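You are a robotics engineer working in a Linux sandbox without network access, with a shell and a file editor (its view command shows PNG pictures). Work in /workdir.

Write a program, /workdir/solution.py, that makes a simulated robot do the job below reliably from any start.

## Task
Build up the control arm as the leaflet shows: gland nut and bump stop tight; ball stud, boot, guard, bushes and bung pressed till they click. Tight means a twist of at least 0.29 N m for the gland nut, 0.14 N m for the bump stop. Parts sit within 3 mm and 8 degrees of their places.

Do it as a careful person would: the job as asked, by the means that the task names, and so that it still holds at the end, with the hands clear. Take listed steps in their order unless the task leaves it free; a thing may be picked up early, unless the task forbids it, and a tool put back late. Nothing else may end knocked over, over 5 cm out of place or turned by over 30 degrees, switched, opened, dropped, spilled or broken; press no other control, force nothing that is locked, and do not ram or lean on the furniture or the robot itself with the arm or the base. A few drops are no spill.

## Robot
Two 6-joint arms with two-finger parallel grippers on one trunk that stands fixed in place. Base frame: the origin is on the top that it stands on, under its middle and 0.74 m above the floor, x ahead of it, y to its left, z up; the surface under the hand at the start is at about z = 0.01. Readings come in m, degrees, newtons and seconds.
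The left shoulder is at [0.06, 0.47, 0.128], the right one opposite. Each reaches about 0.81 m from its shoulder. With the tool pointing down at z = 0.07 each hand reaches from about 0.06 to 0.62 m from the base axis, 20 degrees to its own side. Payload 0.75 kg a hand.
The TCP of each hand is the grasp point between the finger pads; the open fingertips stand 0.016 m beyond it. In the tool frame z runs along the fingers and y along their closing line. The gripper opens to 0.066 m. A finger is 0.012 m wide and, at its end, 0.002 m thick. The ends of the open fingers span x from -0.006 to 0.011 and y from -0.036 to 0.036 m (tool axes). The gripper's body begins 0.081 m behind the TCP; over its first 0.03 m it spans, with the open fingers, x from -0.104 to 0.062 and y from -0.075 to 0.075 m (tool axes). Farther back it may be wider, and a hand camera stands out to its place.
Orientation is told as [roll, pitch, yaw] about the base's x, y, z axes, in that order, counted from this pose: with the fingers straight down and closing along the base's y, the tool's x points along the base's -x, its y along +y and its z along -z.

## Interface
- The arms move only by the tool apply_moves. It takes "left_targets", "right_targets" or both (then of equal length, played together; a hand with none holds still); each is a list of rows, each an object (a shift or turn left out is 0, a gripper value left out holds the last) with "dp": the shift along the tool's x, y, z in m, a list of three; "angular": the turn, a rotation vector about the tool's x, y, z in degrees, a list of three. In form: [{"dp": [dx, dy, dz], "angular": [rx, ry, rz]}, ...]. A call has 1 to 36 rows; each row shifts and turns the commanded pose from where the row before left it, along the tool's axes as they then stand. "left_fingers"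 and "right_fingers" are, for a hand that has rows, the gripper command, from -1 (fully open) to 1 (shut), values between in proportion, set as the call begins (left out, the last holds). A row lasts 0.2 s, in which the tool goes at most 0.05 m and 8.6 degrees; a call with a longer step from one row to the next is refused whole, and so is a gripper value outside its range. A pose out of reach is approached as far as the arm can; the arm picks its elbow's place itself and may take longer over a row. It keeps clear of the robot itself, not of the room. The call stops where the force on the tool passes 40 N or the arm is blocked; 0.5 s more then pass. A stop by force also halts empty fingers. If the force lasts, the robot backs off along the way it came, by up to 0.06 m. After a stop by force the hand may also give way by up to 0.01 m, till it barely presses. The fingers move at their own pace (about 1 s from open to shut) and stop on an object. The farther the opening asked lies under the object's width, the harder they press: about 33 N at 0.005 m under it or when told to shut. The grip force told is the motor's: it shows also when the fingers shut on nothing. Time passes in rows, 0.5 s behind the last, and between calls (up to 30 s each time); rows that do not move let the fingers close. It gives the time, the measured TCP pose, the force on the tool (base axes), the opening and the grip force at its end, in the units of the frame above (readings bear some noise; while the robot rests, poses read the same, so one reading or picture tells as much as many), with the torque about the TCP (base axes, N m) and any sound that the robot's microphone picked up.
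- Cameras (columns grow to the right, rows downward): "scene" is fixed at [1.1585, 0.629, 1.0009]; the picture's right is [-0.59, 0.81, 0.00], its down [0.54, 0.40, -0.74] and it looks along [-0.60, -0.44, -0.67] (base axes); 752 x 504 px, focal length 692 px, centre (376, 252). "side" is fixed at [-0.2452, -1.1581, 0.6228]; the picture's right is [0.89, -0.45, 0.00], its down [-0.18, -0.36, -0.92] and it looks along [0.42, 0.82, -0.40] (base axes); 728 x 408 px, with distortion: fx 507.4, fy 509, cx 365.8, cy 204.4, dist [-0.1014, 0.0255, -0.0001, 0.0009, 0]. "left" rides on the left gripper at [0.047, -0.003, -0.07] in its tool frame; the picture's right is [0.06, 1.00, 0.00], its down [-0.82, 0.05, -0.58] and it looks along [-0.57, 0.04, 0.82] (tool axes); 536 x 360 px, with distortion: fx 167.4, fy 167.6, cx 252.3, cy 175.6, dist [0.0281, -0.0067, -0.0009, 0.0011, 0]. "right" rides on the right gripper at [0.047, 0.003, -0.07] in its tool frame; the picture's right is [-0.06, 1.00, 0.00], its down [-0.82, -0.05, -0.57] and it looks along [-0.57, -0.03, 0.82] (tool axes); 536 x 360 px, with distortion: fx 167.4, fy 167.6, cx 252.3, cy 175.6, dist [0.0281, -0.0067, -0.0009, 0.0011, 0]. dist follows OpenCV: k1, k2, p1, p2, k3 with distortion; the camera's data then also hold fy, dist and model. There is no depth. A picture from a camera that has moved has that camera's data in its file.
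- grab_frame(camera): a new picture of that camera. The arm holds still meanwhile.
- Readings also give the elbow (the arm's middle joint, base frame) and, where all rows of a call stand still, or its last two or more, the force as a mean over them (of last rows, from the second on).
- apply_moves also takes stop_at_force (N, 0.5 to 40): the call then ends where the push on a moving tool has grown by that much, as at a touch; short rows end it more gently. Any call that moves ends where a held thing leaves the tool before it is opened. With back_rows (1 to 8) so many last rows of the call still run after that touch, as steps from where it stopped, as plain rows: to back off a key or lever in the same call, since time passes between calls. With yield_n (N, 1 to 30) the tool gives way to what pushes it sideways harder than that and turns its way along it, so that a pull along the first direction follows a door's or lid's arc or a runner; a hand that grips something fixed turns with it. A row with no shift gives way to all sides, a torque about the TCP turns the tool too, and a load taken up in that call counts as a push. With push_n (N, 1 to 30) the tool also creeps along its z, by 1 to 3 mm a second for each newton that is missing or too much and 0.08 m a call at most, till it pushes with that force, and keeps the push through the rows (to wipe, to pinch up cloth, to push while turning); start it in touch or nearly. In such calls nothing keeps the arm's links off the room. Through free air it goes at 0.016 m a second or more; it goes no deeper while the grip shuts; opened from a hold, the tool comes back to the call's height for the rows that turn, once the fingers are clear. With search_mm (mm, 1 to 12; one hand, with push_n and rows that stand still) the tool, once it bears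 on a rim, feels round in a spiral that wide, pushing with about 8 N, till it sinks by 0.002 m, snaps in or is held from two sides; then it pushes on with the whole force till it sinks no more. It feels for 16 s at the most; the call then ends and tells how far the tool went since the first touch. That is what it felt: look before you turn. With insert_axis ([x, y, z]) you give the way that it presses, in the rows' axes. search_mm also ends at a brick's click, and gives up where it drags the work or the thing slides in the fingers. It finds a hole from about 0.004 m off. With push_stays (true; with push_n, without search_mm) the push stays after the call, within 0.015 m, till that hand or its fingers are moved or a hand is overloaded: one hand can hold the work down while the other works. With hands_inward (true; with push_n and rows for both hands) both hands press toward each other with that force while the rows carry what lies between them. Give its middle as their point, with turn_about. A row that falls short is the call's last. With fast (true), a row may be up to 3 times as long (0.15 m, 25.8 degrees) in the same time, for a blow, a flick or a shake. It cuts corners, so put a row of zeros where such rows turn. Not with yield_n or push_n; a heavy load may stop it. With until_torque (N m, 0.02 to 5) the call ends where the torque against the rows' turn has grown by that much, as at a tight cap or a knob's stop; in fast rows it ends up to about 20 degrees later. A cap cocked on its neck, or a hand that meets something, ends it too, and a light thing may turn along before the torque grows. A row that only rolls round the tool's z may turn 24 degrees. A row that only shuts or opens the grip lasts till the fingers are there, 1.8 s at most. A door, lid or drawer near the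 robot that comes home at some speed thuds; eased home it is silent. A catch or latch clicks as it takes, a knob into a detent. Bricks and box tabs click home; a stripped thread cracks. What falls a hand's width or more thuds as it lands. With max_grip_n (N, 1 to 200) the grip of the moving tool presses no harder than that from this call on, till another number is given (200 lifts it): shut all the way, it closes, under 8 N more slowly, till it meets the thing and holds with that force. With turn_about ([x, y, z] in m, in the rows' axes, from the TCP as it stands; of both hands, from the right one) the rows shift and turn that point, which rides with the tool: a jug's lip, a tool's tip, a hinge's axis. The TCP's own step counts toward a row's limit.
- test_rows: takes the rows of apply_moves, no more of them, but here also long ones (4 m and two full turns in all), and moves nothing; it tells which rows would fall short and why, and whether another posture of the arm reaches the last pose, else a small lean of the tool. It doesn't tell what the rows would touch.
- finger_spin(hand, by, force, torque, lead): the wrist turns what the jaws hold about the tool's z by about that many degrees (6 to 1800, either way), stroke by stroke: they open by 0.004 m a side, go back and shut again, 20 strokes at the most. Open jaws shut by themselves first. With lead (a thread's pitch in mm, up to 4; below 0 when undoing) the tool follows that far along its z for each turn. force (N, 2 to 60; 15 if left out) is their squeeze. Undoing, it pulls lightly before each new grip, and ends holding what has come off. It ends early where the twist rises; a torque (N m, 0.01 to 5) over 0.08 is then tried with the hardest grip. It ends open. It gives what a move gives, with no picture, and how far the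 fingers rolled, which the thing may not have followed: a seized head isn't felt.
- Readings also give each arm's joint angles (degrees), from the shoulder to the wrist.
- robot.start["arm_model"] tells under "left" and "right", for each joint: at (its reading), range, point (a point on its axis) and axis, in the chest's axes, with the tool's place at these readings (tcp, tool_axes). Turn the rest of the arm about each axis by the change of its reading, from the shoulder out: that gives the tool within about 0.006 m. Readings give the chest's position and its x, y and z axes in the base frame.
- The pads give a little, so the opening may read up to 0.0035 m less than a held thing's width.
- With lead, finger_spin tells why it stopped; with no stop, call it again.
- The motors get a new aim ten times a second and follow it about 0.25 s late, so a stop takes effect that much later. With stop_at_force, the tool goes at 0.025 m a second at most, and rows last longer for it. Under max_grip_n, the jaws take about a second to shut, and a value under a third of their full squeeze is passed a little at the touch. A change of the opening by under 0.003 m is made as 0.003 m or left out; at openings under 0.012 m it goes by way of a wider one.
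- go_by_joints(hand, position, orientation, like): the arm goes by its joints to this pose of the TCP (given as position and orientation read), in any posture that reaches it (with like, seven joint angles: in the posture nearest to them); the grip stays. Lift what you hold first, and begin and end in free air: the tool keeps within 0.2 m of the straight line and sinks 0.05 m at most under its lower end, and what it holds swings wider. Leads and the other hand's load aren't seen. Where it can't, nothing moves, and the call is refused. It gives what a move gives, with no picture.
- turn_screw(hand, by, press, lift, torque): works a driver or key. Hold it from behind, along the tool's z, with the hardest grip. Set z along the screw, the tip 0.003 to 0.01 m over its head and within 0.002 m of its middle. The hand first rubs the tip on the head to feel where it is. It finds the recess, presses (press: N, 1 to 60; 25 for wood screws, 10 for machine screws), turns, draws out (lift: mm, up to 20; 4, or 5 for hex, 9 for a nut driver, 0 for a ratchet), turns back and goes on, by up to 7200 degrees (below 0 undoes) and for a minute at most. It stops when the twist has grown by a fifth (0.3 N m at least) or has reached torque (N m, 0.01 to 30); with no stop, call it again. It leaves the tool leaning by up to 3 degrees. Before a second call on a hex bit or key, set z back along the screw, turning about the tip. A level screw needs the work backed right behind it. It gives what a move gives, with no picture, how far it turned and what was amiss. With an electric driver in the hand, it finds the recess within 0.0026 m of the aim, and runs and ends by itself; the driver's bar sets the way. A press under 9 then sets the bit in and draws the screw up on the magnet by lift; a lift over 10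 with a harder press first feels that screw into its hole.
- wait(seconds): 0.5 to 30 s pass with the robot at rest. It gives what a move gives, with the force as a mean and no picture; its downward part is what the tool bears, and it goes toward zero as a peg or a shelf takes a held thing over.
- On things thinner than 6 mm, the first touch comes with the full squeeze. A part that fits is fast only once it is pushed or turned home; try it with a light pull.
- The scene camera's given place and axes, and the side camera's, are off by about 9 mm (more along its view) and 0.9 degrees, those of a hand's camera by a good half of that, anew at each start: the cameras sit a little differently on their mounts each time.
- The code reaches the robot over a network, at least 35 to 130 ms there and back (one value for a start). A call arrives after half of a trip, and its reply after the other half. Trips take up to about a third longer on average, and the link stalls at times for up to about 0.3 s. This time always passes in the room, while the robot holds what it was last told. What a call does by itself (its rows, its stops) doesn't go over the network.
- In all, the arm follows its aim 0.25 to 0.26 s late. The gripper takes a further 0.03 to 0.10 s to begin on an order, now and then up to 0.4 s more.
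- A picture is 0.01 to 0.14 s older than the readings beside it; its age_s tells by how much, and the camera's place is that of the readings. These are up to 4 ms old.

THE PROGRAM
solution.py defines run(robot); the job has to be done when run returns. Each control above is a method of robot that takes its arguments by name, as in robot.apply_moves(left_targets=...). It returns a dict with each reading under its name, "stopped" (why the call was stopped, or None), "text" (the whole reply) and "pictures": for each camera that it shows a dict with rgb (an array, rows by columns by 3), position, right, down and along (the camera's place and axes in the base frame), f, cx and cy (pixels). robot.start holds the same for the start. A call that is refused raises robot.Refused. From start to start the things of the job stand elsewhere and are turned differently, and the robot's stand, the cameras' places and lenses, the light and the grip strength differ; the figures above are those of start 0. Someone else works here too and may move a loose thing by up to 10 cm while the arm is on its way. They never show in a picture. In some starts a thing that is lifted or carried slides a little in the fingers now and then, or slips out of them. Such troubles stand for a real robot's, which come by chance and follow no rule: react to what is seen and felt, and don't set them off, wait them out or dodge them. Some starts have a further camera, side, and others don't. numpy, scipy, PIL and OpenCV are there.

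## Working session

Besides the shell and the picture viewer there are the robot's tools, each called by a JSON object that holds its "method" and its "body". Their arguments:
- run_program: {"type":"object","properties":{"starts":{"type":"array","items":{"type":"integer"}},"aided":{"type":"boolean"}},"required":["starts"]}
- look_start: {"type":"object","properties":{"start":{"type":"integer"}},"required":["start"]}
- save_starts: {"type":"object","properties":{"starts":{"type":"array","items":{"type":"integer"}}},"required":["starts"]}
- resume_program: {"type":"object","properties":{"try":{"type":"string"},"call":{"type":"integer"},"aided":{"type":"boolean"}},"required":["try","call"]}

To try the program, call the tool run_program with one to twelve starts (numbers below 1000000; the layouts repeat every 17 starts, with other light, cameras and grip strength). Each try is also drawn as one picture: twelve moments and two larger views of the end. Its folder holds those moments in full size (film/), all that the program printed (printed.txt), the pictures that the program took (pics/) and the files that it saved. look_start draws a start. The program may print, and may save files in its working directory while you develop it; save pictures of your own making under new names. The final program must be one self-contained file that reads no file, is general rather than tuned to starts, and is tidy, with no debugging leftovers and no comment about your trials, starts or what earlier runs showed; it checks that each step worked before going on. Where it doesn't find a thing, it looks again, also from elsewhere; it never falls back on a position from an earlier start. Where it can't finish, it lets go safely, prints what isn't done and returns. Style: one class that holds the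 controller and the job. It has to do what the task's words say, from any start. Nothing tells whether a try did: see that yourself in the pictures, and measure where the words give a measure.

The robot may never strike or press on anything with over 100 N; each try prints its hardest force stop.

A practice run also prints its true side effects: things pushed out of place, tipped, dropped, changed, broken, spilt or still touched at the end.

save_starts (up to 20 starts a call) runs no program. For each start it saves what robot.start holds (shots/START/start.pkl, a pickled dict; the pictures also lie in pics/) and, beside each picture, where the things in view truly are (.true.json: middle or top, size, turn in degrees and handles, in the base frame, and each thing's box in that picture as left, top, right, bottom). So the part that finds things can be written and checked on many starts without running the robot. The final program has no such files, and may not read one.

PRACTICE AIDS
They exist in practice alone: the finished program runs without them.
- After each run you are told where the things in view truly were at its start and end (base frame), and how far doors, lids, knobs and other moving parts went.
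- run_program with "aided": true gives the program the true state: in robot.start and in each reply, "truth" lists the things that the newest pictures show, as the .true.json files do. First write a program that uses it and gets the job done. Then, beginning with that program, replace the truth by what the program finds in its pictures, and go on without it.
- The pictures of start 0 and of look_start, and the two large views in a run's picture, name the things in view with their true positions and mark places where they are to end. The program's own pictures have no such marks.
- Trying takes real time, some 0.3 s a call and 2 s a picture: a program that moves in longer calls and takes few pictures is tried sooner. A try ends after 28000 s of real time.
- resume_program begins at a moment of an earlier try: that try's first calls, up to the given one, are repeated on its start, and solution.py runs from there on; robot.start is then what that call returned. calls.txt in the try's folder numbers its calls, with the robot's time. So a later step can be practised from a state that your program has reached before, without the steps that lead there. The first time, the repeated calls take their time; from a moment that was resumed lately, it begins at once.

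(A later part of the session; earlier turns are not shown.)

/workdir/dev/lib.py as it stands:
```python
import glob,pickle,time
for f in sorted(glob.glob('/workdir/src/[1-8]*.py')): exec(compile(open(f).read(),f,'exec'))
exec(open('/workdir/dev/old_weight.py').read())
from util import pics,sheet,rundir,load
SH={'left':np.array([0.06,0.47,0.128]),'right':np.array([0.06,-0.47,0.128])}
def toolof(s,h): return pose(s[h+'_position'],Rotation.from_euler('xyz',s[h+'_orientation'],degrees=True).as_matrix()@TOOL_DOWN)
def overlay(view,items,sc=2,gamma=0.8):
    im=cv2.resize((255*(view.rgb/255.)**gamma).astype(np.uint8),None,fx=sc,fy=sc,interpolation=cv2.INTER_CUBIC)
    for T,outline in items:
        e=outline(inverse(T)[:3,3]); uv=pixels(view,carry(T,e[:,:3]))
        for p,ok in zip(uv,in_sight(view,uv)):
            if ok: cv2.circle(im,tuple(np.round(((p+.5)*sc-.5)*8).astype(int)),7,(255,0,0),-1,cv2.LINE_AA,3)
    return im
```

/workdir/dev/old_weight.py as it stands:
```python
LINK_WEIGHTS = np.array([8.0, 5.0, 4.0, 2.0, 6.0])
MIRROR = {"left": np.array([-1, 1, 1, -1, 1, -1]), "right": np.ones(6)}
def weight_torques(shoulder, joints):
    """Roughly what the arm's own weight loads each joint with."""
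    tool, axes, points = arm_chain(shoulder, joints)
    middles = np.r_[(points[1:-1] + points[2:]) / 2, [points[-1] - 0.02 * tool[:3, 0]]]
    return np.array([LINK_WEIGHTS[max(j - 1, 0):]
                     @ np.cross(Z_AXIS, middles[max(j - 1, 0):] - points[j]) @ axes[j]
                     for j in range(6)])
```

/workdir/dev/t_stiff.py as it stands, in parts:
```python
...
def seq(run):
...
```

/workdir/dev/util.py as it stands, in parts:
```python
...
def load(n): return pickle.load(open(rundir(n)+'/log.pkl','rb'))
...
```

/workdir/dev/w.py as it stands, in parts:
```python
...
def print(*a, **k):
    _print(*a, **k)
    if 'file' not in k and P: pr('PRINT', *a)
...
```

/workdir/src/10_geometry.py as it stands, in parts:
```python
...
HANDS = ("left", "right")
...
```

```bash
cd /workdir; cat dev/harness.py; cat dev/t_stiff.py; cat dev/vw.py dev/show.py; dev/lg 11 9 1 400 'install|engage|press|probe|screw|let_go|STEP|local' | cut -c1-190 | head -150
```

```text
# ================================================================ dev harness
import pickle, time, base64, traceback
np.set_printoptions(precision=2, suppress=True, linewidth=200)
class Proxy:
    def __init__(s, robot):
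        s._r = robot; s.start = robot.start; s.Refused = robot.Refused; s.log = []; s.last = robot.start
        s.truth = robot.start.get('truth'); s.out = open('out.txt', 'w'); s.n = BASE
    def __getattr__(s, name):
        def call(**k):
            r = getattr(s._r, name)(**k); s.n += 1
            if r.get('truth'): s.truth = r['truth']
            if name == 'grab_frame':
                s.log.append(dict(name='pic', n=s.n, cam=k['camera'], tag='', pic=r['pictures'][k['camera']], truth=r.get('truth'),
                                  state={a: b for a, b in s.last.items() if a not in ('pictures', 'text', 'truth')}))
            else:
                if 'clock' in r: s.last = r
                s.log.append(dict(name=name, n=s.n, args=k, reply={a: b for a, b in r.items() if a != 'pictures'}))
            return r
        return call
P = None
def pr(*a):
    if P is None: print(*a)
    else: print(f'[{P.n} {P.last["clock"]:.0f}s]', *a, file=P.out, flush=True)
USUAL = ('clock', 'left_', 'right_', 'chest', 'left joints', 'right joints', 'text', 'pictures', 'truth', 'stopped')
def extra(r): return {k: v for k, v in r.items() if not k.startswith(USUAL) or (k == 'stopped' and v)}
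def tw(T): return np.r_[T[:3, 3] * 1e3, turn_vector(T[:3, :3]) / DEG].round(1)
def lean(T): return np.r_[T[:3, 3] * 1e3, T[:2, 2] / DEG].round(1)
def truth(name): return [(np.array(t['centre']) * 1e3, t['tilt']) for t in P.truth or [] if t['name'] == name]
def state_of(job): return {k: v for k, v in vars(job).items() if k not in ('robot', 'readings')}
def checkpoint(job, tag):
    pickle.dump(state_of(job), open(f'state_{P.n}.pkl', 'wb')); pr('CHECKPOINT', P.n, tag)
STATE, BASE = None, 0
def run(robot):
    global P
    P = Proxy(robot)
    if STATE:
        job = Job.__new__(Job); vars(job).update(pickle.loads(base64.b64decode(STATE))); job.robot, job.readings = P, robot.start
    else:
        job = Job(P)
    t = time.process_time()
    try: exp(job)
    except Exception: pr(traceback.format_exc()); print('EXCEPTION')
    finally:
        pr('cpu', round(time.process_time() - t)); pickle.dump(P.log, open('log.pkl', 'wb'))
from lib import *
import sys
np.set_printoptions(precision=2)
def seq(run):
    L=[e for e in load(run) if e['name']!='pic']
    for a,b in zip(L,L[1:]):
        k=b['args']
        if b['name']!='apply_moves' or 'push_n' in k or b['reply']['stopped']: continue
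        h='left' if 'left_targets' in k else 'right'
        D=np.eye(4)
        for r in k[h+'_targets']: D=D@nudge(np.r_[r['dp'],np.array(r.get('angular',[0,0,0]))*DEG])
        Ta,Tb=toolof(a['reply'],h),toolof(b['reply'],h); qa,qb=arm_joints(SH[h],Ta),arm_joints(SH[h],Tb)
        tau=lambda q,r:-jacobian(SH[h],q).T@np.r_[r[h+'_ft_force'],r[h+'_ft_torque']]
        yield SimpleNamespace(h=h,n=b['n'],size=np.linalg.norm(D[:3,3]),dc=arm_joints(SH[h],Ta@D)-qa,dq=qb-qa,ta=tau(qa,a['reply']),tb=tau(qb,b['reply']),q=qb)
if __name__=='__main__':
  for run in [(11,0),(11,9),(11,11),9]:
    S=list(seq(run))
    for h in HANDS:
        s=[e for e in S if e.h==h and 0.001<e.size<0.045]
        if len(s)<15: continue
        X=np.array([e.dc-e.dq for e in s]); Y=np.array([e.tb-e.ta for e in s]); k=(X*Y).sum(0)/(X*X).sum(0)
        b=[e for e in S if e.h==h and e.size>0.008]
        fr=[[e.tb[j]*np.sign(e.dq[j]) for e in b if abs(e.dq[j])>0.015 and (e.size<0.06 or j in(0,3,5))] for j in range(6)]
        print(run,h,len(s),'kp',k,'res',(Y-k*X).std(0),'\n    fric',np.array([np.median(f) for f in fr]),'+-',np.array([np.std(f) for f in fr]))
from lib import *
import sys
def view_of(e):
    v=make_view(e['pic']); v.camera=e['camera']; v.e=e; v.truth=e['truth']
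    v.masked=cover(v,[carry(inverse(e['mount']),b) for p in(FINGER,KNUCKLE) for b in both_fingers(p,e['opening'])],4)
    v.masked[:3]=v.masked[-3:]=True; v.masked[:,:3]=v.masked[:,-3:]=True
    return v
def held_fit(v,reach=5):
    e=v.e; kind=STEPS[e['step']].kind; o=partial(turned_outline,kind)
    return fit_outline(v,inverse(e['mount'])@e['held'],o,spread(1,[.5,.7,.1],inverse(e['held'])@pose(FINGERTIP)),reach),o
if __name__=='__main__':
    ims=[]
    for r in sys.argv[2:]:
        for e in pics(tuple(map(int,r.split(',')))):
            if e.get('held') is not None and str(e['step']) in sys.argv[1].split(','):
                v=view_of(e); f,o=held_fit(v); im=overlay(v,[(f.pose,o)],2)[:480,380:640].copy(); cv2.putText(im,f"{e['n']} {f.support:.2f}",(2,14),0,.5,(255,255,0)); ims.append(im)
    sheet(ims,6)
# show.py run[,start] n1 n2 ... : pictures by call number
import sys
from util import *
r=tuple(map(int,sys.argv[1].split(','))); r=r[0] if len(r)==1 else r
P={e['n']:e for e in pics(r)}
ims=[]
for n in sys.argv[2:]:
    n=min(P,key=lambda k:abs(k-int(n)-0.1))
    im=(255*(P[n]['pic']['rgb']/255.)**0.75).astype(np.uint8)
    if P[n]['cam'] in('left','right'): im=im[:300,20:500].copy()
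    cv2.putText(im,str(n),(3,im.shape[0]-6),0,0.5,(255,255,0),1); ims.append(im)
sheet(ims,min(3,len(ims)))
[55 93s] CHECKPOINT 55 STEP ball cup
[71 142s] local [-0.2 -0.5 -1. -0.2 0.2] 0.76/159
[72 143s] . l engage/sink part [0.7 -0.6 69.3 0.3 0.1] w34.8 F [0.2, -1.0, 1.9] 
[73 144s] . l engage/sink part [0.2 0. 66.2 0.2 0.2] w34.8 F [1.4, -0.4, 1.9] 
[74 145s] . l engage/sink part [0. -0.3 58.4 -0.1 -0.2] w34.8 F [-0.3, 0.4, 9.0] 
[75 146s] . l engage/sink part [0. -0.3 58.4 -0.1 -0.1] w34.8 F [-3.0, 2.8, 13.0] 
[76 147s] . l engage/sink part [0. -0.3 58.4 -0.1 -0.1] w34.8 F [-2.2, 2.6, 14.1] 
[77 149s] . l engage/press part [0. -0.2 58.4 -0.1 -0.] w34.8 F [-2.6, 3.0, 12.0] {'push_n': 5} 
[78 166s] . l engage/press part [0.2 -0.2 58.5 -0.7 0.5] w34.8 F [4.3, -2.0, 6.9] {'push_n': 7, 'search_mm': 3} {'the left tool went since the first touch': [-0.0001, 0.0001, 0.0001]}
[79 167s] . l let_go/relax/lift part [-0.1 -0.1 58.5 -0.7 0.5] w34.8 F [7.0, -5.8, 0.2] 
[80 168s] . l let_go tip [-6.2 4.3 64.7 7.4 -4.2] w56.7 F [1.2, -0.7, -1.1] 
[81 169s] . l let_go/lift tip [-10.7 7.5 77.1 6.3 -3.3] w56.7 F [-0.9, 1.0, -1.9] 
[82 170s] . l probe tip [-0.2 0.1 68.3 6.9 -3.9] w0.0 F [-2.1, 0.8, -0.1] 
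[83 171s] . l probe tip [0.2 0. 68.4 7. -3.9] w0.0 F [-2.3, 1.6, -0.2] 
[84 172s] . l probe/sink tip [3. -2.1 56.5 6.6 -3.6] w0.0 F [-0.6, -0.2, 1.5] 
[85 173s] . l probe/sink tip [2.4 -1.8 49.7 6.7 -3.7] w0.0 F [0.0, -0.4, 1.8] 
[86 175s] . l probe/press tip [1.8 -1.5 44.7 6.5 -3.6] w0.0 F [0.2, 0.0, 4.8] {'push_n': 7} 
[87 176s] . l probe/lift tip [-3.1 1.2 64.6 5.2 -2.4] w0.0 F [-0.7, 0.1, -3.1] 
[88 177s] . l let_go tip [-3.1 1.4 65.9 5.3 -2.2] w21.9 F [0.9, 0.4, -2.7] 
[89 178s] . l let_go/lift tip [-2.7 0.1 85.9 5.3 -2.3] w21.9 F [-0.1, -0.6, -2.1] 
[89 178s] CHECKPOINT 89 STEP ball stud
[106 196s] local [-0. -0.6 -1. -0.2 0.] 0.90/211
[107 198s] . l engage/sink part [0.1 0.6 70.6 0.2 -0.1] w10.5 F [1.0, -0.5, 0.2] 
[108 198s] . l engage/sink part [-0. 0.2 69.1 0.2 -0.1] w10.5 F [-0.1, -0.2, 0.7] 
[109 199s] . l engage/sink part [0.7 -0.2 66.1 -0.1 0.1] w10.5 F [-0.3, -0.4, -0.2] 
[110 200s] . l engage/sink part [0.5 -0.6 61.9 -0.2 0.2] w10.5 F [0.3, -0.3, 0.3] 
[111 201s] . l engage/sink part [-0.2 -0.2 57. 0.3 -0.1] w10.5 F [0.1, 0.0, -0.1] 
[112 202s] . l engage/sink part [-0.5 0. 47.6 -0.1 0.1] w10.5 F [0.5, -0.4, 0.6] 
[113 203s] . l engage/sink part [0.3 -0.1 45.3 -0.4 -0.1] w10.5 F [-0.4, -0.1, 3.2] 
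[114 205s] . l engage/press part [0.7 -0.4 45.2 -0.4 -0.1] w10.5 F [-0.1, 0.6, 5.4] {'push_n': 5} 
[115 222s] . l engage/press part [-1.9 0.3 43.8 -0.3 0.1] w10.5 F [2.4, -1.8, 7.7] {'push_n': 7, 'search_mm': 3} {'the left tool went since the first touch': [-0.0024, 0.001, -0.0013]}
[116 225s] . l press_home/press part [2.9 -3.3 40.6 -2. 1.5] w10.5 F [0.3, -0.2, 25.1] {'push_n': 26} {'heard': 'snap'}
[117 226s] . l let_go/relax/lift part [-2. 1.1 41.5 -0.8 0.5] w10.8 F [2.0, -1.7, 4.6] 
[118 227s] . l let_go tip [-8.5 3.7 108.5 -0.3 0.6] w32.7 F [-1.4, -0.2, 0.2] 
[119 228s] . l let_go/lift tip [-9.4 5.8 146.6 -1.3 1.5] w32.7 F [-0.6, 0.0, -2.3] 
[120 229s] . l let_go tip [-9.6 5.9 148.6 -1.4 1.7] w54.5 F [-1.1, -0.2, -2.2] 
[121 230s] . l let_go/lift tip [-9.4 6.1 156.3 -1.5 1.6] w54.5 F [-0.2, -0.1, -2.6] 
[121 230s] CHECKPOINT 121 STEP bearing ring
[136 248s] local [0.1 -0.8 -0.9 -0.1 0.1] 0.90/285
[137 250s] . l engage/sink part [-0. 1.5 142.9 0. -0.2] w34.6 F [0.2, -1.2, 1.1] 
[138 250s] . l engage/sink part [0.3 -0.7 138.6 0.1 0.1] w34.6 F [-0.3, -0.6, 1.8] 
[139 251s] . l engage/sink part [-0. -0.3 130.4 0.1 0.1] w34.6 F [0.4, -0.5, 1.8] 
[140 252s] . l engage/sink part [0.5 -0.6 121.9 0.1 0.2] w34.6 F [0.5, -0.7, 1.9] 
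[141 254s] . l engage/sink part [0.3 -0.1 101.5 -0.2 -0.1] w34.6 F [0.2, 0.0, 1.5] 
[142 255s] . l engage/sink part [0.1 -0.1 82.4 -0.1 -0.1] w34.6 F [0.6, -0.7, 1.2] 
[143 256s] . l engage/sink part [-0.8 -1. 78.6 0.4 -0.1] w34.6 F [0.8, -1.5, 1.6] 
[144 257s] . l engage/sink part [0.4 0.3 69.7 0.2 0.1] w34.6 F [0.5, -0.4, 1.9] 
[145 258s] . l engage/sink part [1.1 1.2 66.4 -0.1 -0.2] w34.6 F [0.4, 0.6, 1.5] 
[146 259s] . l engage/sink part [2.4 0.3 65.2 -0.4 -0.] w34.6 F [-1.6, 3.2, 14.0] 
[147 261s] . l engage/press part [2. 0.3 65.2 -0.4 -0.1] w34.6 F [0.6, 0.8, 8.3] {'push_n': 5} 
[148 278s] . l engage/press part [-1.1 0.5 63.4 -1.3 0.9] w34.6 F [7.7, -1.9, 6.6] {'push_n': 7, 'search_mm': 3} {'the left tool went since the first touch': [-0.0034, 0.0, -0.0018]}
[149 278s] . l let_go/relax/lift part [-1.1 0.5 63.5 -1.3 1.] w34.6 F [7.2, -4.7, 3.8] 
[150 280s] . l let_go tip [-6.9 -0.2 63.1 0.2 -0.5] w56.4 F [1.3, -0.9, 0.1] 
[151 281s] . l let_go/lift tip [-11.9 4.3 76.1 -1.1 0.7] w56.4 F [0.2, -0.2, -1.8] 
[152 282s] . l probe tip [1.3 -0.9 88.2 -0.3 -0.1] w25.4 F [-2.2, 2.1, -0.6] 
[153 283s] . l probe tip [1.5 -1.1 88.3 -0.3 -0.1] w25.4 F [-2.6, 2.6, -1.8] 
[154 284s] . l probe/sink tip [3.7 -2.3 77.2 -0.8 0.3] w25.4 F [-0.2, 0.1, 1.5] 
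[155 285s] . l probe/sink tip [0.7 -0.1 68.1 -1.2 0.6] w25.4 F [0.7, -0.9, 1.4] 
[156 287s] . l probe/press tip [0.6 -0.1 65.2 -0.9 0.4] w25.4 F [-0.5, -0.9, 6.1] {'push_n': 7} 
[157 288s] . l probe/relax/lift tip [-0.8 1.1 65.5 -1.3 0.7] w25.4 F [-0.3, 0.4, 1.0] 
[158 289s] . l probe/lift tip [-4. 2.7 87.4 -2.4 1.6] w25.4 F [0.4, -0.3, -2.5] 
[159 290s] . l let_go tip [-3.9 2.6 87.9 -2.3 1.7] w47.5 F [0.2, -0.9, -1.8] 
[160 291s] . l let_go/lift tip [-3.6 2. 159.7 -2.3 1.7] w47.5 F [-0.5, 0.3, -2.6] 
[160 291s] CHECKPOINT 160 STEP gland nut
[177 310s] local [-0.1 -0.3 -1. -0.3 -0.] 0.92/214
[178 311s] . l engage/sink part [-0.1 0.7 141.9 0.3 0.1] w51.6 F [0.0, -0.6, 0.1] 
[179 312s] . l engage/sink part [1.7 1.4 138.6 0.1 -0.2] w51.6 F [0.5, -0.6, 1.3] 
[180 313s] . l engage/sink part [1.9 0.7 130.6 -0.4 0.1] w51.6 F [0.4, -0.4, 1.3] 
[181 314s] . l engage/sink part [-0.3 0.3 124.1 0.1 -0.2] w51.6 F [1.8, 0.0, 1.9] 
[182 316s] . l engage/sink part [0.8 -0.8 104. 0. -0.2] w51.6 F [1.1, -0.3, 0.7] 
[183 317s] . l engage/sink part [0.5 -0.3 82.7 -0.1 0.4] w51.6 F [0.6, -0.5, 0.7] 
[184 318s] . l engage/sink part [0.1 -0.1 78.4 0.3 0.1] w51.6 F [0.4, -0.4, 0.8] 
[185 319s] . l engage/sink part [1. -0.1 71.4 0. -0.3] w51.6 F [0.6, -0.2, 1.5] 
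[186 320s] . l engage/sink part [0.3 -0.2 65.6 -0.3 -0.] w51.6 F [1.1, -0.4, 1.1] 
[187 320s] . l engage/sink part [-0.3 -0.5 63.5 -0.1 0.3] w51.6 F [0.0, 0.3, 1.2] 
[188 323s] . l engage/press part [-0.1 -0.6 62.9 -0.1 0.3] w51.3 F [2.2, -2.3, 1.1] {'push_n': 5} 
[189 384s] . l screw tip [1.6 -1.1 59.5 -0.6 0.3] w65.9 F [-0.9, -0.1, -0.1] {'fingers rolled': 1040.0, 'strokes': 7}
[190 407s] . l screw tip [-3. -1. 59.2 -0.8 0.1] w65.6 F [0.2, 0.4, 0.0] {'stopped': 'the twist at the wrist rose to the torque asked for', 'fingers rolled': 43.0, 'strokes': 2}
[191 408s] . l let_go tip [-3. -1. 59.2 -0.7 0.1] w65.6 F [-0.3, 0.8, -0.5] 
[192 409s] . l let_go/lift tip [-4.1 1.2 83. -1.4 0.6] w65.6 F [0.0, -0.1, -2.5] 
[193 410s] . l probe tip [0. -1. 90.7 -1.1 0.6] w37.5 F [-1.8, 0.0, -2.4] 
[194 411s] . l probe tip [0.2 -1.1 90.9 -1.1 0.5] w37.5 F [-0.4, 0.9, -1.8] 
[195 412s] . l probe/sink tip [3.8 -2.4 88. -0.3 -0.4] w37.5 F [0.8, -0.6, 2.2] 
[196 413s] . l probe/sink tip [1.6 -0.4 72.1 -1.6 0.7] w37.5 F [0.5, -0.1, 0.5] 
[197 415s] . l probe/press tip [1.8 -0.8 70.6 -1.4 0.4] w37.5 F [0.0, -0.4, 5.2] {'push_n': 7} 
[198 416s] . l probe/lift tip [-2.1 1.2 89.7 -2.9 1.6] w37.5 F [0.2, 0.2, -3.0] 
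[199 418s] . l let_go tip [-2. 1.1 90.1 -2.8 1.7] w59.7 F [-0.4, -0.2, -2.5] 
[200 419s] . l let_go/lift tip [-1.3 1.5 159. -2.9 1.6] w59.7 F [-0.6, 0.0, -2.6] 
[200 419s] CHECKPOINT 200 STEP joint boot
[217 440s] local [0.3 -0.3 -0.6 -0. 0.] 0.78/244
[218 442s] . l engage/sink part [0.3 -1.1 143.3 0.2 -0.2] w30.0 F [0.6, -0.8, 1.2] 
[219 442s] . l engage/sink part [0. 0.2 138.3 0.2 -0.2] w30.0 F [0.5, -0.9, 1.5] 
[220 443s] . l engage/sink part [0.2 -0.2 132.9 -0.1 0.1] w30.0 F [1.7, -0.2, 0.4] 
[221 444s] . l engage/sink part [-0.6 0.9 129.3 -0.1 0.1] w30.0 F [0.6, -1.0, 1.4] 
[222 445s] . l engage/sink part [-0. -0.5 115.3 -0.3 0.3] w30.0 F [-0.5, 0.0, 2.3] 
[223 447s] . l engage/sink part [0.2 -0.3 91.9 0.3 -0.3] w34.0 F [0.6, 0.0, 0.8] 
[224 448s] . l engage/sink part [0.4 -0.4 89. 0. -0.1] w38.3 F [1.4, -0.5, 1.1] 
[225 449s] . l engage/sink part [-0.4 -0.1 84.5 -0. -0.] w38.3 F [1.4, -1.9, 1.3] 
[226 450s] . l engage/sink part [0.4 -0.4 79. -0.1 0.2] w38.3 F [0.2, -1.4, 1.4] 
[227 451s] . l engage/sink part [0. -0.8 73.1 0.3 -0.1] w38.3 F [-0.3, -1.2, 2.8] 
[228 453s] . l engage/press part [-0.1 -1.5 70. 0.1 0.1] w38.3 F [-0.1, -1.6, 5.2] {'push_n': 5} 
[229 456s] . l press_home/press part [-0.3 -1.7 68.9 -0.5 0.6] w38.1 F [-6.4, 2.2, 22.8] {'push_n': 20} {'heard': 'snap'}
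[230 457s] . l let_go/relax/lift part [-0.4 -1.7 69. -0.3 0.5] w38.1 F [3.7, -4.6, -5.4] 
[231 458s] . l let_go tip [-4.3 1.9 71.5 -0. -0.2] w60.2 F [0.2, 1.0, -0.8] 
[232 459s] . l let_go/lift tip [-6.1 4.2 101.6 -1. 0.6] w60.2 F [-0.2, -0.1, -3.4] 
[233 460s] . l let_go tip [-5.6 4.5 104.3 -1.2 0.6] w65.9 F [1.2, -0.1, -1.3] 
[234 462s] . l let_go/lift tip [-5.6 4.6 157.2 -1.2 0.7] w65.9 F [0.3, -0.1, -1.8] 
[234 462s] CHECKPOINT 234 STEP stud guard
[251 481s] local [0.5 -0.6 -0.5 0. 0.] 0.85/222
[252 482s] . l engage/sink part [-0.1 -0.6 143.7 0.1 -0.] w42.9 F [1.2, 0.3, 1.4] 
[253 483s] . l engage/sink part [-0.7 -0.2 138.6 0.1 -0.] w42.9 F [1.2, 0.2, 2.7] 
[254 484s] . l engage/sink part [-0.3 -0.5 129.8 -0.3 0.3] w42.9 F [0.7, -0.4, 0.3] 
[255 485s] . l engage/sink part [0.8 0.3 118. -0.1 -0.3] w42.9 F [0.3, 0.0, 2.3] 
[256 486s] . l engage/sink part [0. 0.4 114.1 0.1 -0.1] w42.9 F [-0.3, -0.7, 1.5] 
[257 487s] . l engage/sink part [-0. 0.1 107.3 -0.1 0.1] w42.9 F [0.3, -0.7, 1.7] 
[258 488s] . l engage/sink part [0.5 -0.4 102.7 -0.1 0.1] w42.9 F [0.3, 0.3, 1.4] 
[259 488s] . l engage/sink part [-0.5 -0.2 97.6 -0.1 0.] w42.9 F [0.2, -1.1, 1.5] 
[260 489s] . l engage/sink part [-0.3 -0.3 94. 0.2 -0.2] w42.9 F [0.3, -1.0, 1.2] 
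[261 490s] . l engage/sink part [-0.2 0.1 76.9 -0.1 0.1] w42.9 F [1.3, -1.0, 2.0] 
[262 493s] . l engage/press part [-1.4 -0.3 73.5 -0.1 0.1] w42.9 F [-0.2, 0.0, 2.9] {'push_n': 5} 
[263 496s] . l press_home/press part [-1.6 -0.2 72.3 -0.5 0.4] w42.9 F [-6.6, 4.0, 21.6] {'push_n': 20} {'heard': 'snap'}
[264 496s] . l let_go/relax/lift part [-1.6 -0.2 72.5 -0.1 0.2] w42.9 F [0.1, -1.2, -5.3] 
[265 498s] . l let_go tip [-3.1 1.1 82.1 -0.5 0.4] w64.8 F [-0.5, -0.3, -0.3] 
[266 499s] . l let_go/lift tip [-3.8 2.5 150. -1.3 1.] w64.8 F [0.3, -0.5, -2.5] 
[267 500s] . l let_go tip [-3.7 2.5 150.5 -1.3 1.] w64.8 F [-0.6, 0.1, -3.8] 
[268 501s] . l let_go/lift tip [-3.4 2.3 160.2 -1.4 1.] w64.8 F [0.4, -0.4, -3.2] 
[268 501s] CHECKPOINT 268 STEP large arm bush
[285 522s] local [-0.7 0.6 -0.7 -0.2 0.] 0.65/154
[286 523s] . r engage/sink part [1. -1.5 64.4 0.5 0.2] w54.0 F [-2.3, -2.0, -1.5] 
[287 524s] . r engage/sink part [-0.6 0.3 59.5 0.2 0.3] w54.0 F [2.7, 2.1, -0.4] 
[288 525s] . r engage/sink part [0.3 -0.4 48.1 -0. 0.1] w54.0 F [2.1, 1.9, -0.9] 
[289 526s] . r engage/sink part [0.5 0. 47.6 -0.1 0.] w54.0 F [2.8, 2.4, -0.8] 
[290 527s] . r engage/sink part [0.7 0.2 33.1 -0.4 -0.4] w54.0 F [0.2, -0.1, 1.1] 
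[291 530s] . r engage/press part [0.8 0.2 24.5 -0.4 -0.5] w54.0 F [-1.3, -1.3, 5.5] {'push_n': 5} 
[292 532s] . r press_home/press part [2.9 1.4 22.7 -1.4 -1.4] w53.7 F [-11.8, -13.5, 25.6] {'push_n': 28} {'heard': 'snap'}
[293 533s] . r let_go/relax/lift part [2.7 1.2 22.7 -1.3 -1.2] w53.7 F [-5.8, -6.5, 10.6] 
[294 534s] . r let_go/relax/lift part [2.5 0.9 22.8 -1. -0.8] w53.7 F [-3.8, -5.0, 5.6] {'heard': 'pop'}
[295 535s] . r let_go tip [-2.8 4.6 60.8 6.9 7.4] w65.6 F [-2.7, -1.6, 7.4] {'heard': 'snap'}
[296 536s] . r let_go/lift tip [-1.7 0.5 73.7 6. 6.5] w65.6 F [-1.2, -1.8, -1.3] 
[297 537s] . r let_go tip [-2. 0.6 74. 6. 6.5] w65.6 F [-2.7, -2.2, -0.7] 
[298 538s] . r let_go/lift tip [-1.3 0.5 86.5 5.8 6.2] w65.6 F [-0.8, -2.1, -2.3] 
[298 538s] CHECKPOINT 298 STEP small arm bush
[313 555s] local [-1.1 -0. -1. -0.2 -0.1] 0.69/211
[314 557s] . r engage/sink part [-0.1 0. 64.3 0. 0.3] w47.3 F [0.8, 1.5, 0.2] 
[315 557s] . r engage/sink part [0.1 0.3 58.9 -0.1 0.1] w47.3 F [1.2, 2.4, 0.0] 
[316 558s] . r engage/sink part [0.4 0. 53.3 -0.1 0.] w47.3 F [0.6, -2.1, -1.0] 
[317 559s] . r engage/sink part [0.7 0.5 49.7 -0. -0.2] w47.3 F [0.8, -0.9, 1.5] 
[318 561s] . r engage/sink part [0.9 0.3 25.6 -0.2 -0.3] w47.3 F [0.1, -0.1, 1.5] 
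[319 563s] . r engage/press part [0.7 0.4 23.3 -0.2 -0.3] w47.3 F [-1.1, -2.5, 3.4] {'push_n': 5} 
[320 566s] . r press_home/press part [2.8 3.4 19.8 -1. -1.8] w47.3 F [-7.5, -15.1, 29.7] {'push_n': 28} 
```

```bash
cd /workdir/dev; python3 t_stiff.py; ./lg 11 9 318 400 'install|engage|press|probe|screw|let_go|STEP|local|put_down|plan|PRINT' | cut -c1-170 | head -70
```

```text
(11, 0) left 49 kp [ 67.06 174.43  97.96   2.83  55.49  -0.41] res [0.36 1.44 1.02 0.16 0.6  0.03] 
    fric [-0.05  0.61  0.42  0.02  0.06  0.  ] +- [0.22 0.36 0.57 0.1  0.79 0.02]
(11, 9) left 126 kp [ 11.14 116.53 103.16   3.4   39.72   1.77] res [0.27 1.18 0.6  0.13 0.36 0.04] 
    fric [ 0.02  0.52  0.57 -0.01 -0.01  0.  ] +- [0.22 0.35 0.36 0.11 0.31 0.02]
(11, 9) right 136 kp [ 30.5  104.44  74.42   3.05  15.89   1.1 ] res [0.4  1.4  0.81 0.16 0.55 0.03] 
    fric [ 0.02  0.61  0.71  0.02 -0.23  0.  ] +- [0.22 0.44 0.63 0.11 0.46 0.02]
(11, 11) left 99 kp [  2.7  116.48 105.44   6.1   19.1    2.11] res [0.34 1.36 0.71 0.16 0.43 0.03] 
    fric [ 0.05  0.52  0.53  0.05 -0.03  0.01] +- [0.19 0.5  0.39 0.11 0.33 0.03]
9 left 33 kp [ 10.99 204.86  85.27  -1.3   59.06   0.18] res [0.26 1.45 0.61 0.13 0.31 0.04] 
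    fric [-0.02  0.61  0.48  0.05  0.06  0.  ] +- [0.16 0.25 0.29 0.12 0.16 0.01]
9 right 31 kp [ 17.83 152.22 128.8   11.6   68.91   2.37] res [0.36 2.28 0.76 0.15 0.66 0.04] 
    fric [-0.04  0.35  0.44  0.13  0.19 -0.  ] +- [0.25 1.41 0.46 0.07 0.72 0.01]
[318 561s] . r engage/sink part [0.9 0.3 25.6 -0.2 -0.3] w47.3 F [0.1, -0.1, 1.5] 
[319 563s] . r engage/press part [0.7 0.4 23.3 -0.2 -0.3] w47.3 F [-1.1, -2.5, 3.4] {'push_n': 5} 
[320 566s] . r press_home/press part [2.8 3.4 19.8 -1. -1.8] w47.3 F [-7.5, -15.1, 29.7] {'push_n': 28} 
[321 569s] . r press_home/press part [2.8 3.4 19.8 -1. -1.9] w47.3 F [-7.7, -15.4, 29.0] {'push_n': 30} 
[322 570s] . r let_go/relax/lift part [2.5 2.9 19.9 -0.7 -1.2] w47.3 F [-5.4, -6.9, 11.2] 
[323 571s] . r let_go/relax/lift part [2.3 2.8 20.2 -0.6 -1.] w47.3 F [-2.3, -4.1, 4.7] 
[324 572s] . r let_go tip [-6.7 4.7 60.3 4.6 8.9] w65.9 F [-2.3, -2.0, 4.8] 
[325 573s] . r let_go/lift tip [-2.6 -1.2 71.2 4.1 7.3] w65.9 F [-0.2, -1.9, -2.0] 
[326 574s] . r probe tip [-0.8 0.8 86.7 3.9 7.3] w28.1 F [-1.5, -1.5, -1.1] 
[327 574s] . r probe tip [-0.8 0.8 87.2 3.9 7.3] w28.1 F [-0.5, -2.3, -2.6] 
[328 576s] . r probe/sink tip [2. 2.4 85.9 4.2 8.] w28.1 F [1.5, 2.9, 1.3] 
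[329 577s] . r probe/sink tip [2. -1.8 73.4 4.5 7.4] w28.1 F [1.7, 2.0, 1.3] 
[330 579s] . r probe/press tip [2. -1.1 70.6 4.7 7.7] w28.1 F [-0.8, -3.0, 6.3] {'push_n': 7} 
[331 582s] . r probe/press_home/press tip [3.4 1. 69.2 5.5 9.3] w27.8 F [-7.1, -13.5, 30.7] {'push_n': 28} {'heard': 'snap'}
[332 583s] . r probe/relax/lift tip [3.4 0.9 69.4 5.3 8.8] w27.8 F [-2.3, -5.7, 11.0] 
[333 584s] . r probe/relax/lift tip [3.3 0.6 69.6 5.2 8.5] w27.8 F [-0.4, -2.3, 2.9] 
[334 585s] . r probe/lift tip [1.2 -1.4 85.7 4.3 6.8] w28.1 F [-1.6, -3.2, -1.1] 
[335 586s] . r let_go tip [0.2 -1.1 88.7 4. 6.8] w50.0 F [-1.8, -3.2, -1.6] 
[336 587s] . r let_go/lift tip [0.1 -2. 92.3 3.9 6.6] w50.0 F [-0.8, -2.4, -1.8] 
[336 587s] CHECKPOINT 336 STEP bush sleeve
[336 587s] plan bsleeve(0.544,-0.017)0.85 right move cost 25.1 lean 30 q [40. 50. 51. 13. 51. -26.]
[343 594s] PRINT bush sleeve: the fingers didn't get round it; trying again
[344 595s] . r recover/let_go tip [542.2 -17.4 42. 14.8 25.] w65.9 F [4.3, 3.9, -0.7] 
[345 598s] . r recover/let_go/lift tip [528.7 -29.3 156.6 14.3 24.8] w65.9 F [5.0, 5.1, 0.1] 
[345 598s] plan bsleeve(0.541,-0.019)1.00 right move cost 25.5 lean 30 q [40. 49. 53. 13. 51. -26.]
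[358 612s] . r put_down/travel part [482.8 -197.4 81.5 -0.7 -1.1] w16.7 F [3.9, 2.8, -1.1] 
[360 615s] . r put_down/sink part [484.2 -200.8 42.3 -1.4 -0.6] w16.7 F [0.3, 0.4, 1.1] 
[361 616s] . r put_down/press part [484.1 -200.6 30.4 -1.4 -0.6] w16.7 F [0.8, -0.3, 1.2] {'push_n': 3} 
[362 618s] . r put_down/let_go tip [480.2 -202. 60.5 26. 15.] w38.9 F [-0.7, -0.8, 0.0] 
[363 618s] . r put_down/let_go/lift tip [476.4 -204.1 57.9 25. 14.5] w38.9 F [-0.5, -0.2, -1.9] 
[363 618s] plan bsleeve(0.377,-0.327)0.80 right fit cost 1.8 lean 10 q [24. 3. 124. 2. 43. -8.]
[380 637s] local [-0.8 0.2 -0.3 -0.1 0.] 0.56/183
[381 638s] . r engage/sink part [-0.4 -1.9 75.1 0.7 0.2] w17.0 F [1.8, 1.2, -0.2] 
[382 639s] . r engage/sink part [0.8 0.4 73.3 -0.1 0.1] w17.0 F [2.1, 2.9, 0.7] 
[383 640s] . r engage/sink part [-0.1 -0.5 68.5 -0.1 0.3] w17.0 F [3.8, 3.2, 0.6] 
[384 641s] . r engage/sink part [0.7 0.1 64.5 -0.2 -0.] w17.0 F [2.7, 2.2, 1.5] 
[385 642s] . r engage/sink part [0.6 0.5 62.9 -0.2 -0.1] w17.0 F [2.5, 2.9, 1.3] 
[386 643s] . r engage/sink part [0.5 0.1 61.7 -0.1 -0.2] w17.0 F [2.8, 2.7, -0.1] 
[387 644s] . r engage/sink part [0.5 0.4 47.8 -0.3 -0.6] w17.0 F [1.0, 0.9, 2.3] 
[388 646s] . r engage/press part [0.6 0.3 41.7 -0.4 -0.7] w17.0 F [0.2, -1.0, 8.8] {'push_n': 5} 
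[389 647s] . r let_go/relax/lift part [0.5 0.3 41.7 -0.4 -0.7] w17.0 F [-0.8, -0.6, 2.7] 
[390 648s] . r let_go tip [5.4 -7.9 69.3 7.2 6.6] w38.6 F [-0.2, -3.0, 1.8] 
[391 649s] . r let_go/lift tip [-3.4 -3.5 80.5 6.3 6.1] w38.9 F [-2.0, -2.4, -2.0] 
[392 651s] . r probe tip [-0.7 0.3 96.5 6.5 6.5] w11.9 F [-3.9, -4.6, -1.5] 
[393 651s] . r probe tip [-0.6 0.4 96.6 6.5 6.5] w11.9 F [-4.1, -4.7, -1.6] 
[394 653s] . r probe/sink tip [1.4 2.3 85.1 6.6 6.6] w11.9 F [0.6, 1.1, 1.7] 
[395 654s] . r probe/sink tip [0.5 -0.8 73.7 6.5 5.9] w11.9 F [0.9, 0.6, 0.5] 
[396 656s] . r probe/press tip [1. -0.2 71.5 6.7 6.1] w11.9 F [-0.8, -2.0, 5.1] {'push_n': 7} 
[397 657s] . r probe/lift tip [-1.2 -2.3 90.1 5.8 5.] w11.9 F [-2.3, -2.7, -1.5] 
[398 658s] . r let_go tip [-1.3 -1.3 93.8 5.7 5.2] w34.0 F [-2.8, -2.7, -1.4] 
[399 659s] . r let_go/lift tip [-1.8 -1.9 100. 5.5 5.] w34.0 F [-3.2, -3.2, -1.7] 
[399 659s] CHECKPOINT 399 STEP bush sleeve
[399 659s] plan bsleeve(0.480,-0.200)0.50 right fit cost 1.4 lean 10 q [33. 27. 87. -1. 56. 3.]
```

```bash
cd /workdir/dev; cat > /tmp/q.py <<'E'
import sys; sys.path.insert(0,'/workdir/dev')
from t_stiff import *
for run in [(11,0),(11,9),(11,11),9,10,8]:
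    for e in seq(run):
        d=e.tb-e.ta
        if abs(d[1])>2.5 and e.size<0.03: print(run,e.h[0],e.n,'dtau',d[[0,1,2,3,4]],'defl mrad',((e.dc-e.dq)*1e3)[[0,1,2,3,4]].round(1),'k',(d/(e.dc-e.dq))[[1,2,4]].round())
E
python3 /tmp/q.py
```

```text
(11, 0) l 78 dtau [ 1.12 -4.24 -2.69  0.27 -0.08] defl mrad [ 16.3 -14.3 -17.7   2.2   5.7] k [296. 152. -14.]
(11, 0) l 84 dtau [ 0.39 -3.52 -1.8   0.18  0.23] defl mrad [ -0.9 -25.  -10.    0.3   1.8] k [141. 179. 126.]
(11, 0) l 130 dtau [ 0.02 -4.36 -3.13  0.01 -0.57] defl mrad [  1.4 -15.8 -20.5  -0.   10.1] k [276. 152. -57.]
(11, 0) l 132 dtau [-0.35 -3.15 -2.71 -0.05 -0.82] defl mrad [-0.6 -9.9 -5.8  0.1 -5.3] k [318. 470. 154.]
(11, 0) l 133 dtau [-0.28 -4.67 -3.75 -0.05 -1.06] defl mrad [ -2.  -14.5  -4.9  -1.5 -13.8] k [323. 764.  77.]
(11, 0) l 142 dtau [  0.29 -12.49  -1.57   0.11   3.24] defl mrad [ -0.  -31.2 -16.    0.4  35. ] k [400.  99.  93.]
(11, 0) l 143 dtau [ 0.77 -3.31 -4.08  0.33 -1.71] defl mrad [  8.2 -35.4 -11.    2.2 -20.1] k [ 94. 372.  85.]
(11, 9) l 87 dtau [ 0.14 -2.81 -2.45  0.07 -0.33] defl mrad [  3.9 -18.6 -12.5  -3.   -0.4] k [151. 197. 748.]
(11, 9) l 117 dtau [ 0.   -6.85 -4.86 -0.18  0.68] defl mrad [ -0.8 -16.3 -25.1  -0.7  14.9] k [420. 194.  45.]
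(11, 9) l 146 dtau [-0.34  4.24  2.19 -0.24 -0.69] defl mrad [-1.7  4.1  6.6 -5.7 -4.8] k [1029.  331.  144.]
(11, 9) l 198 dtau [-0.27 -2.94 -2.26 -0.19 -0.  ] defl mrad [  2.  -22.6 -11.1   0.4  -0.3] k [130. 204.  12.]
(11, 9) l 230 dtau [-0.31 -8.8  -2.92 -0.21  2.96] defl mrad [ -0.1 -20.1 -19.8   0.3  36.3] k [438. 148.  81.]
(11, 9) l 264 dtau [-0.07 -8.37 -3.71 -0.1   2.54] defl mrad [ -0.4 -19.9 -16.5   0.6  29.4] k [421. 225.  87.]
(11, 9) r 293 dtau [-0.19 -7.19 -1.9  -0.16  1.93] defl mrad [ -0.4 -13.2 -24.3   0.9  33.9] k [544.  78.  57.]
(11, 9) r 294 dtau [ 0.22 -2.72 -1.08 -0.23  0.22] defl mrad [  0.1 -11.2   3.8  -0.1  -1.3] k [ 243. -286. -168.]
(11, 9) r 296 dtau [ 0.68 -4.56 -2.4   0.06  0.08] defl mrad [  6.5 -18.3 -13.   -0.9   8.6] k [250. 184.   9.]
(11, 9) r 322 dtau [-1.01 -8.67 -2.98 -0.59  1.51] defl mrad [ -0.1 -22.7 -14.    0.1  24.5] k [381. 213.  62.]
(11, 9) r 323 dtau [ 0.81 -3.29 -1.04  0.33  0.55] defl mrad [-0.1 -8.5 -2.4 -0.3  5.7] k [388. 434.  98.]
(11, 9) r 325 dtau [ 1.07 -3.62 -1.92  0.15 -0.02] defl mrad [ 10.9 -22.3 -15.6   1.8   8.2] k [162. 123.  -2.]
(11, 9) r 332 dtau [ 0.4  -9.77 -3.55  0.22  1.6 ] defl mrad [ -0.1 -19.5 -23.2   0.4  34. ] k [501. 153.  47.]
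(11, 9) r 333 dtau [ 0.18 -4.12 -1.53 -0.02  0.6 ] defl mrad [ 0.1 -8.6 -1.9  0.4  3.4] k [482. 801. 177.]
(11, 9) r 389 dtau [-0.51 -3.17 -1.87 -0.23 -0.05] defl mrad [-0.1 -2.7 -9.1  0.1 11.8] k [1176.  206.   -5.]
(11, 11) l 83 dtau [ 0.4  -3.74 -1.57  0.13  0.55] defl mrad [ -0.4 -27.5 -11.7   1.4  -1.1] k [ 136.  134. -523.]
(11, 11) l 112 dtau [-0.14 -7.77 -5.16  0.04 -0.09] defl mrad [ -0.2 -15.9 -24.4  -0.1  12.2] k [488. 211.  -7.]
(11, 11) l 153 dtau [-0.02 -4.45 -3.53  0.02 -0.51] defl mrad [ 0.4 -6.  -6.4 -0.1  0.1] k [  740.   547. -4285.]
(11, 11) l 194 dtau [-0.09 -2.7  -1.32  0.04  0.44] defl mrad [-0.5 -3.6 -9.1  0.1 12.7] k [747. 145.  35.]
(11, 11) l 220 dtau [ -0.73 -10.23  -3.51  -0.02   2.63] defl mrad [ -0.  -24.3 -23.1  -0.9  35. ] k [421. 152.  75.]
(11, 11) l 221 dtau [-0.8  -2.77 -2.04 -0.31 -0.2 ] defl mrad [ 0. -0.  0. -0. -0.] k [ 598423. -277325.   20034.]
(11, 11) l 229 dtau [-0.16 -4.97 -2.61 -0.12  0.69] defl mrad [ -0.8 -10.4 -18.9   0.6  20.6] k [479. 138.  33.]
9 l 204 dtau [-0.   -8.91 -3.37  0.17  2.63] defl mrad [ -0.2 -16.8 -17.1   0.1  31.5] k [531. 197.  84.]
9 l 205 dtau [-0.5   3.4  -0.5  -0.24 -2.16] defl mrad [ -6.1  -0.5   1.4  -1.  -26.6] k [-6358.  -365.    81.]
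9 l 240 dtau [-0.06 -6.23 -2.59 -0.03  1.76] defl mrad [ -0.1 -14.5 -17.4   0.3  29.4] k [429. 148.  60.]
9 r 281 dtau [  0.06 -10.89  -3.99  -0.16   2.62] defl mrad [ -0.3 -24.1 -17.9   1.   30.7] k [453. 223.  85.]
9 r 306 dtau [-0.02  3.14 -0.54  0.02 -2.11] defl mrad [ -3.8  15.    4.    3.  -14. ] k [ 209. -133.  151.]
9 r 321 dtau [  0.15 -11.5   -3.72   0.01   3.24] defl mrad [  0.  -28.8 -18.4   1.5  33.9] k [399. 202.  96.]
10 r 452 dtau [0.06 3.61 2.81 0.   0.69] defl mrad [ 1.7  2.9 -1.9 -1.3  4.6] k [ 1265. -1516.   149.]
10 r 459 dtau [-0.31 -7.09 -2.93 -0.13  1.2 ] defl mrad [  0.1  -8.  -25.    0.2  33. ] k [883. 118.  36.]
8 l 29 dtau [-0.36  2.91  1.32 -0.29 -0.78] defl mrad [ 2.3  8.9  1.6 -1.7 -1.9] k [325. 828. 411.]
8 l 31 dtau [-0.   -5.35 -2.1   0.18  1.71] defl mrad [  0.7 -18.9 -18.   -0.   23.3] k [283. 117.  73.]
```

```bash
cd /workdir/dev; cat > /tmp/q.py <<'E'
import sys; sys.path.insert(0,'/workdir/dev')
from lib import *
for s in [1,2,4,5,6,8,9,10,11,12,14,16]:
    L=[e for e in load((5,s)) if e['name']=='apply_moves']
    print(s,[np.round(np.percentile([e['reply'][h+'_ft_force'][2] for e in L],[0,10,90,100]),1).tolist() for h in HANDS],[np.round(np.abs([e['reply'][h+'_ft_force'][:2] for e in L]).max(),1) for h in HANDS])
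E
python3 /tmp/q.py; ./lg 11 9 399 430 | cut -c1-200 | head -40
```

```text
1 [[-2.9, -1.3, 1.5, 2.3], [-3.1, -2.2, 1.4, 2.5]] [np.float64(5.1), np.float64(6.0)]
2 [[-2.1, -1.3, 1.5, 1.8], [-3.4, -1.5, 0.8, 2.7]] [np.float64(5.2), np.float64(6.0)]
4 [[-2.7, -1.9, 1.4, 2.0], [-2.2, -1.6, 1.1, 1.8]] [np.float64(5.2), np.float64(6.6)]
5 [[-3.2, -2.0, 1.5, 2.5], [-2.3, -1.3, 1.0, 1.4]] [np.float64(6.6), np.float64(4.8)]
6 [[-2.9, -1.7, 1.7, 2.3], [-3.2, -2.0, 1.3, 2.1]] [np.float64(5.9), np.float64(4.8)]
8 [[-1.9, -1.5, 1.5, 1.8], [-2.3, -1.4, 0.9, 1.7]] [np.float64(5.6), np.float64(4.4)]
9 [[-3.3, -1.6, 1.5, 2.1], [-3.1, -2.0, 1.0, 1.9]] [np.float64(5.0), np.float64(5.9)]
10 [[-2.5, -1.8, 1.2, 1.5], [-2.8, -1.0, 1.5, 1.9]] [np.float64(5.0), np.float64(5.0)]
11 [[-2.9, -1.4, 1.6, 2.2], [-2.5, -1.2, 0.9, 1.3]] [np.float64(5.0), np.float64(3.6)]
12 [[-2.9, -1.5, 1.5, 2.8], [-2.6, -1.9, 1.1, 2.3]] [np.float64(5.2), np.float64(5.6)]
14 [[-2.0, -1.6, 1.1, 1.6], [-2.3, -1.7, 0.4, 1.7]] [np.float64(5.2), np.float64(4.4)]
16 [[-2.2, -1.9, 1.2, 1.7], [-1.9, -1.5, 1.0, 1.9]] [np.float64(5.6), np.float64(5.1)]
[399 659s] . r let_go/lift tip [-1.8 -1.9 100. 5.5 5.] w34.0 F [-3.2, -3.2, -1.7] 
[399 659s] CHECKPOINT 399 STEP bush sleeve
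[399 659s] plan bsleeve(0.480,-0.200)0.50 right fit cost 1.4 lean 10 q [33. 27. 87. -1. 56. 3.]
[400 662s] . r approach/travel tip [481.9 -198.4 93.5 8.4 5.1] w65.9 F [4.1, 3.2, 0.2] 
[401 662s] scan + - bsleeve(0.480,-0.200)0.50
[402 665s] . r approach/seek/search_round/travel tip [473.8 -200.5 231.2 0.6 0.4] w65.9 F [-5.4, -3.4, -3.5] 
[404 668s] . r approach/seek/search_round/travel tip [476. -202.6 226.4 -0.2 0.2] w65.9 F [-1.0, -1.9, 0.4] 
[406 672s] . r approach/seek/search_round/travel tip [481.1 -203.1 221.3 0.1 -0.1] w65.9 F [-0.5, 0.3, -0.6] 
[407 672s] scan + bstop(0.499,-0.333)0.73 - bstop(0.502,-0.334)0.70
[408 679s] . r approach/seek/search_table/tour/make_room/park/travel tip [319.9 -500. 201.9 -0.2 0.8] w65.9 F [3.3, -1.0, 1.9] 
[409 682s] . l approach/seek/search_table/tour/travel tip [394.3 161.1 150.1 -0.4 0.8] w64.8 F [-4.1, 3.6, -1.8] 
[411 685s] . l approach/seek/search_table/tour/travel tip [301.8 90.5 194.6 -0.5 1.3] w64.8 F [0.0, -0.6, -0.7] 
[413 688s] . l approach/seek/search_table/tour/travel tip [152.1 215.5 250.7 -16.7 -9.6] w64.8 F [1.8, -3.6, 1.1] 
[415 690s] . l approach/seek/search_table/tour/travel tip [157.9 214.5 246.3 -7. -18.6] w64.8 F [1.5, -2.1, 1.7] 
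[417 693s] . l approach/seek/search_table/tour/travel tip [276.6 379.1 243.4 -0.4 -0.5] w64.8 F [-1.7, 0.9, -2.9] 
[419 695s] . l approach/seek/search_table/tour/travel tip [462.3 294.5 244.2 7.9 -17.3] w64.8 F [-3.7, 0.8, -2.1] 
[421 698s] . l approach/seek/search_table/tour/travel tip [460.3 456.7 243.8 0.5 -0.5] w64.8 F [-3.8, -0.8, -3.3] 
[423 700s] . l approach/seek/search_table/tour/travel tip [520.6 538.1 244.6 -0.3 -0.2] w64.8 F [-6.0, -1.0, -3.1] 
[425 703s] . l approach/seek/search_table/tour/travel tip [586.9 542.6 234. 16.6 8.3] w64.8 F [6.8, 1.3, 3.0] 
[427 708s] . l approach/seek/search_table/tour/travel tip [279.8 625.1 246.3 1.6 -0.1] w64.8 F [2.7, 1.7, 1.7] 
[429 711s] . l approach/seek/search_table/tour/park/travel tip [314.6 498.3 205.2 -0.1 0.2] w64.8 F [1.2, 0.8, 1.9] 
[430 715s] . r approach/seek/search_table/tour/travel tip [397.9 -163.1 153.9 0. -0.6] w65.9 F [-3.3, -3.1, -1.4] 
```

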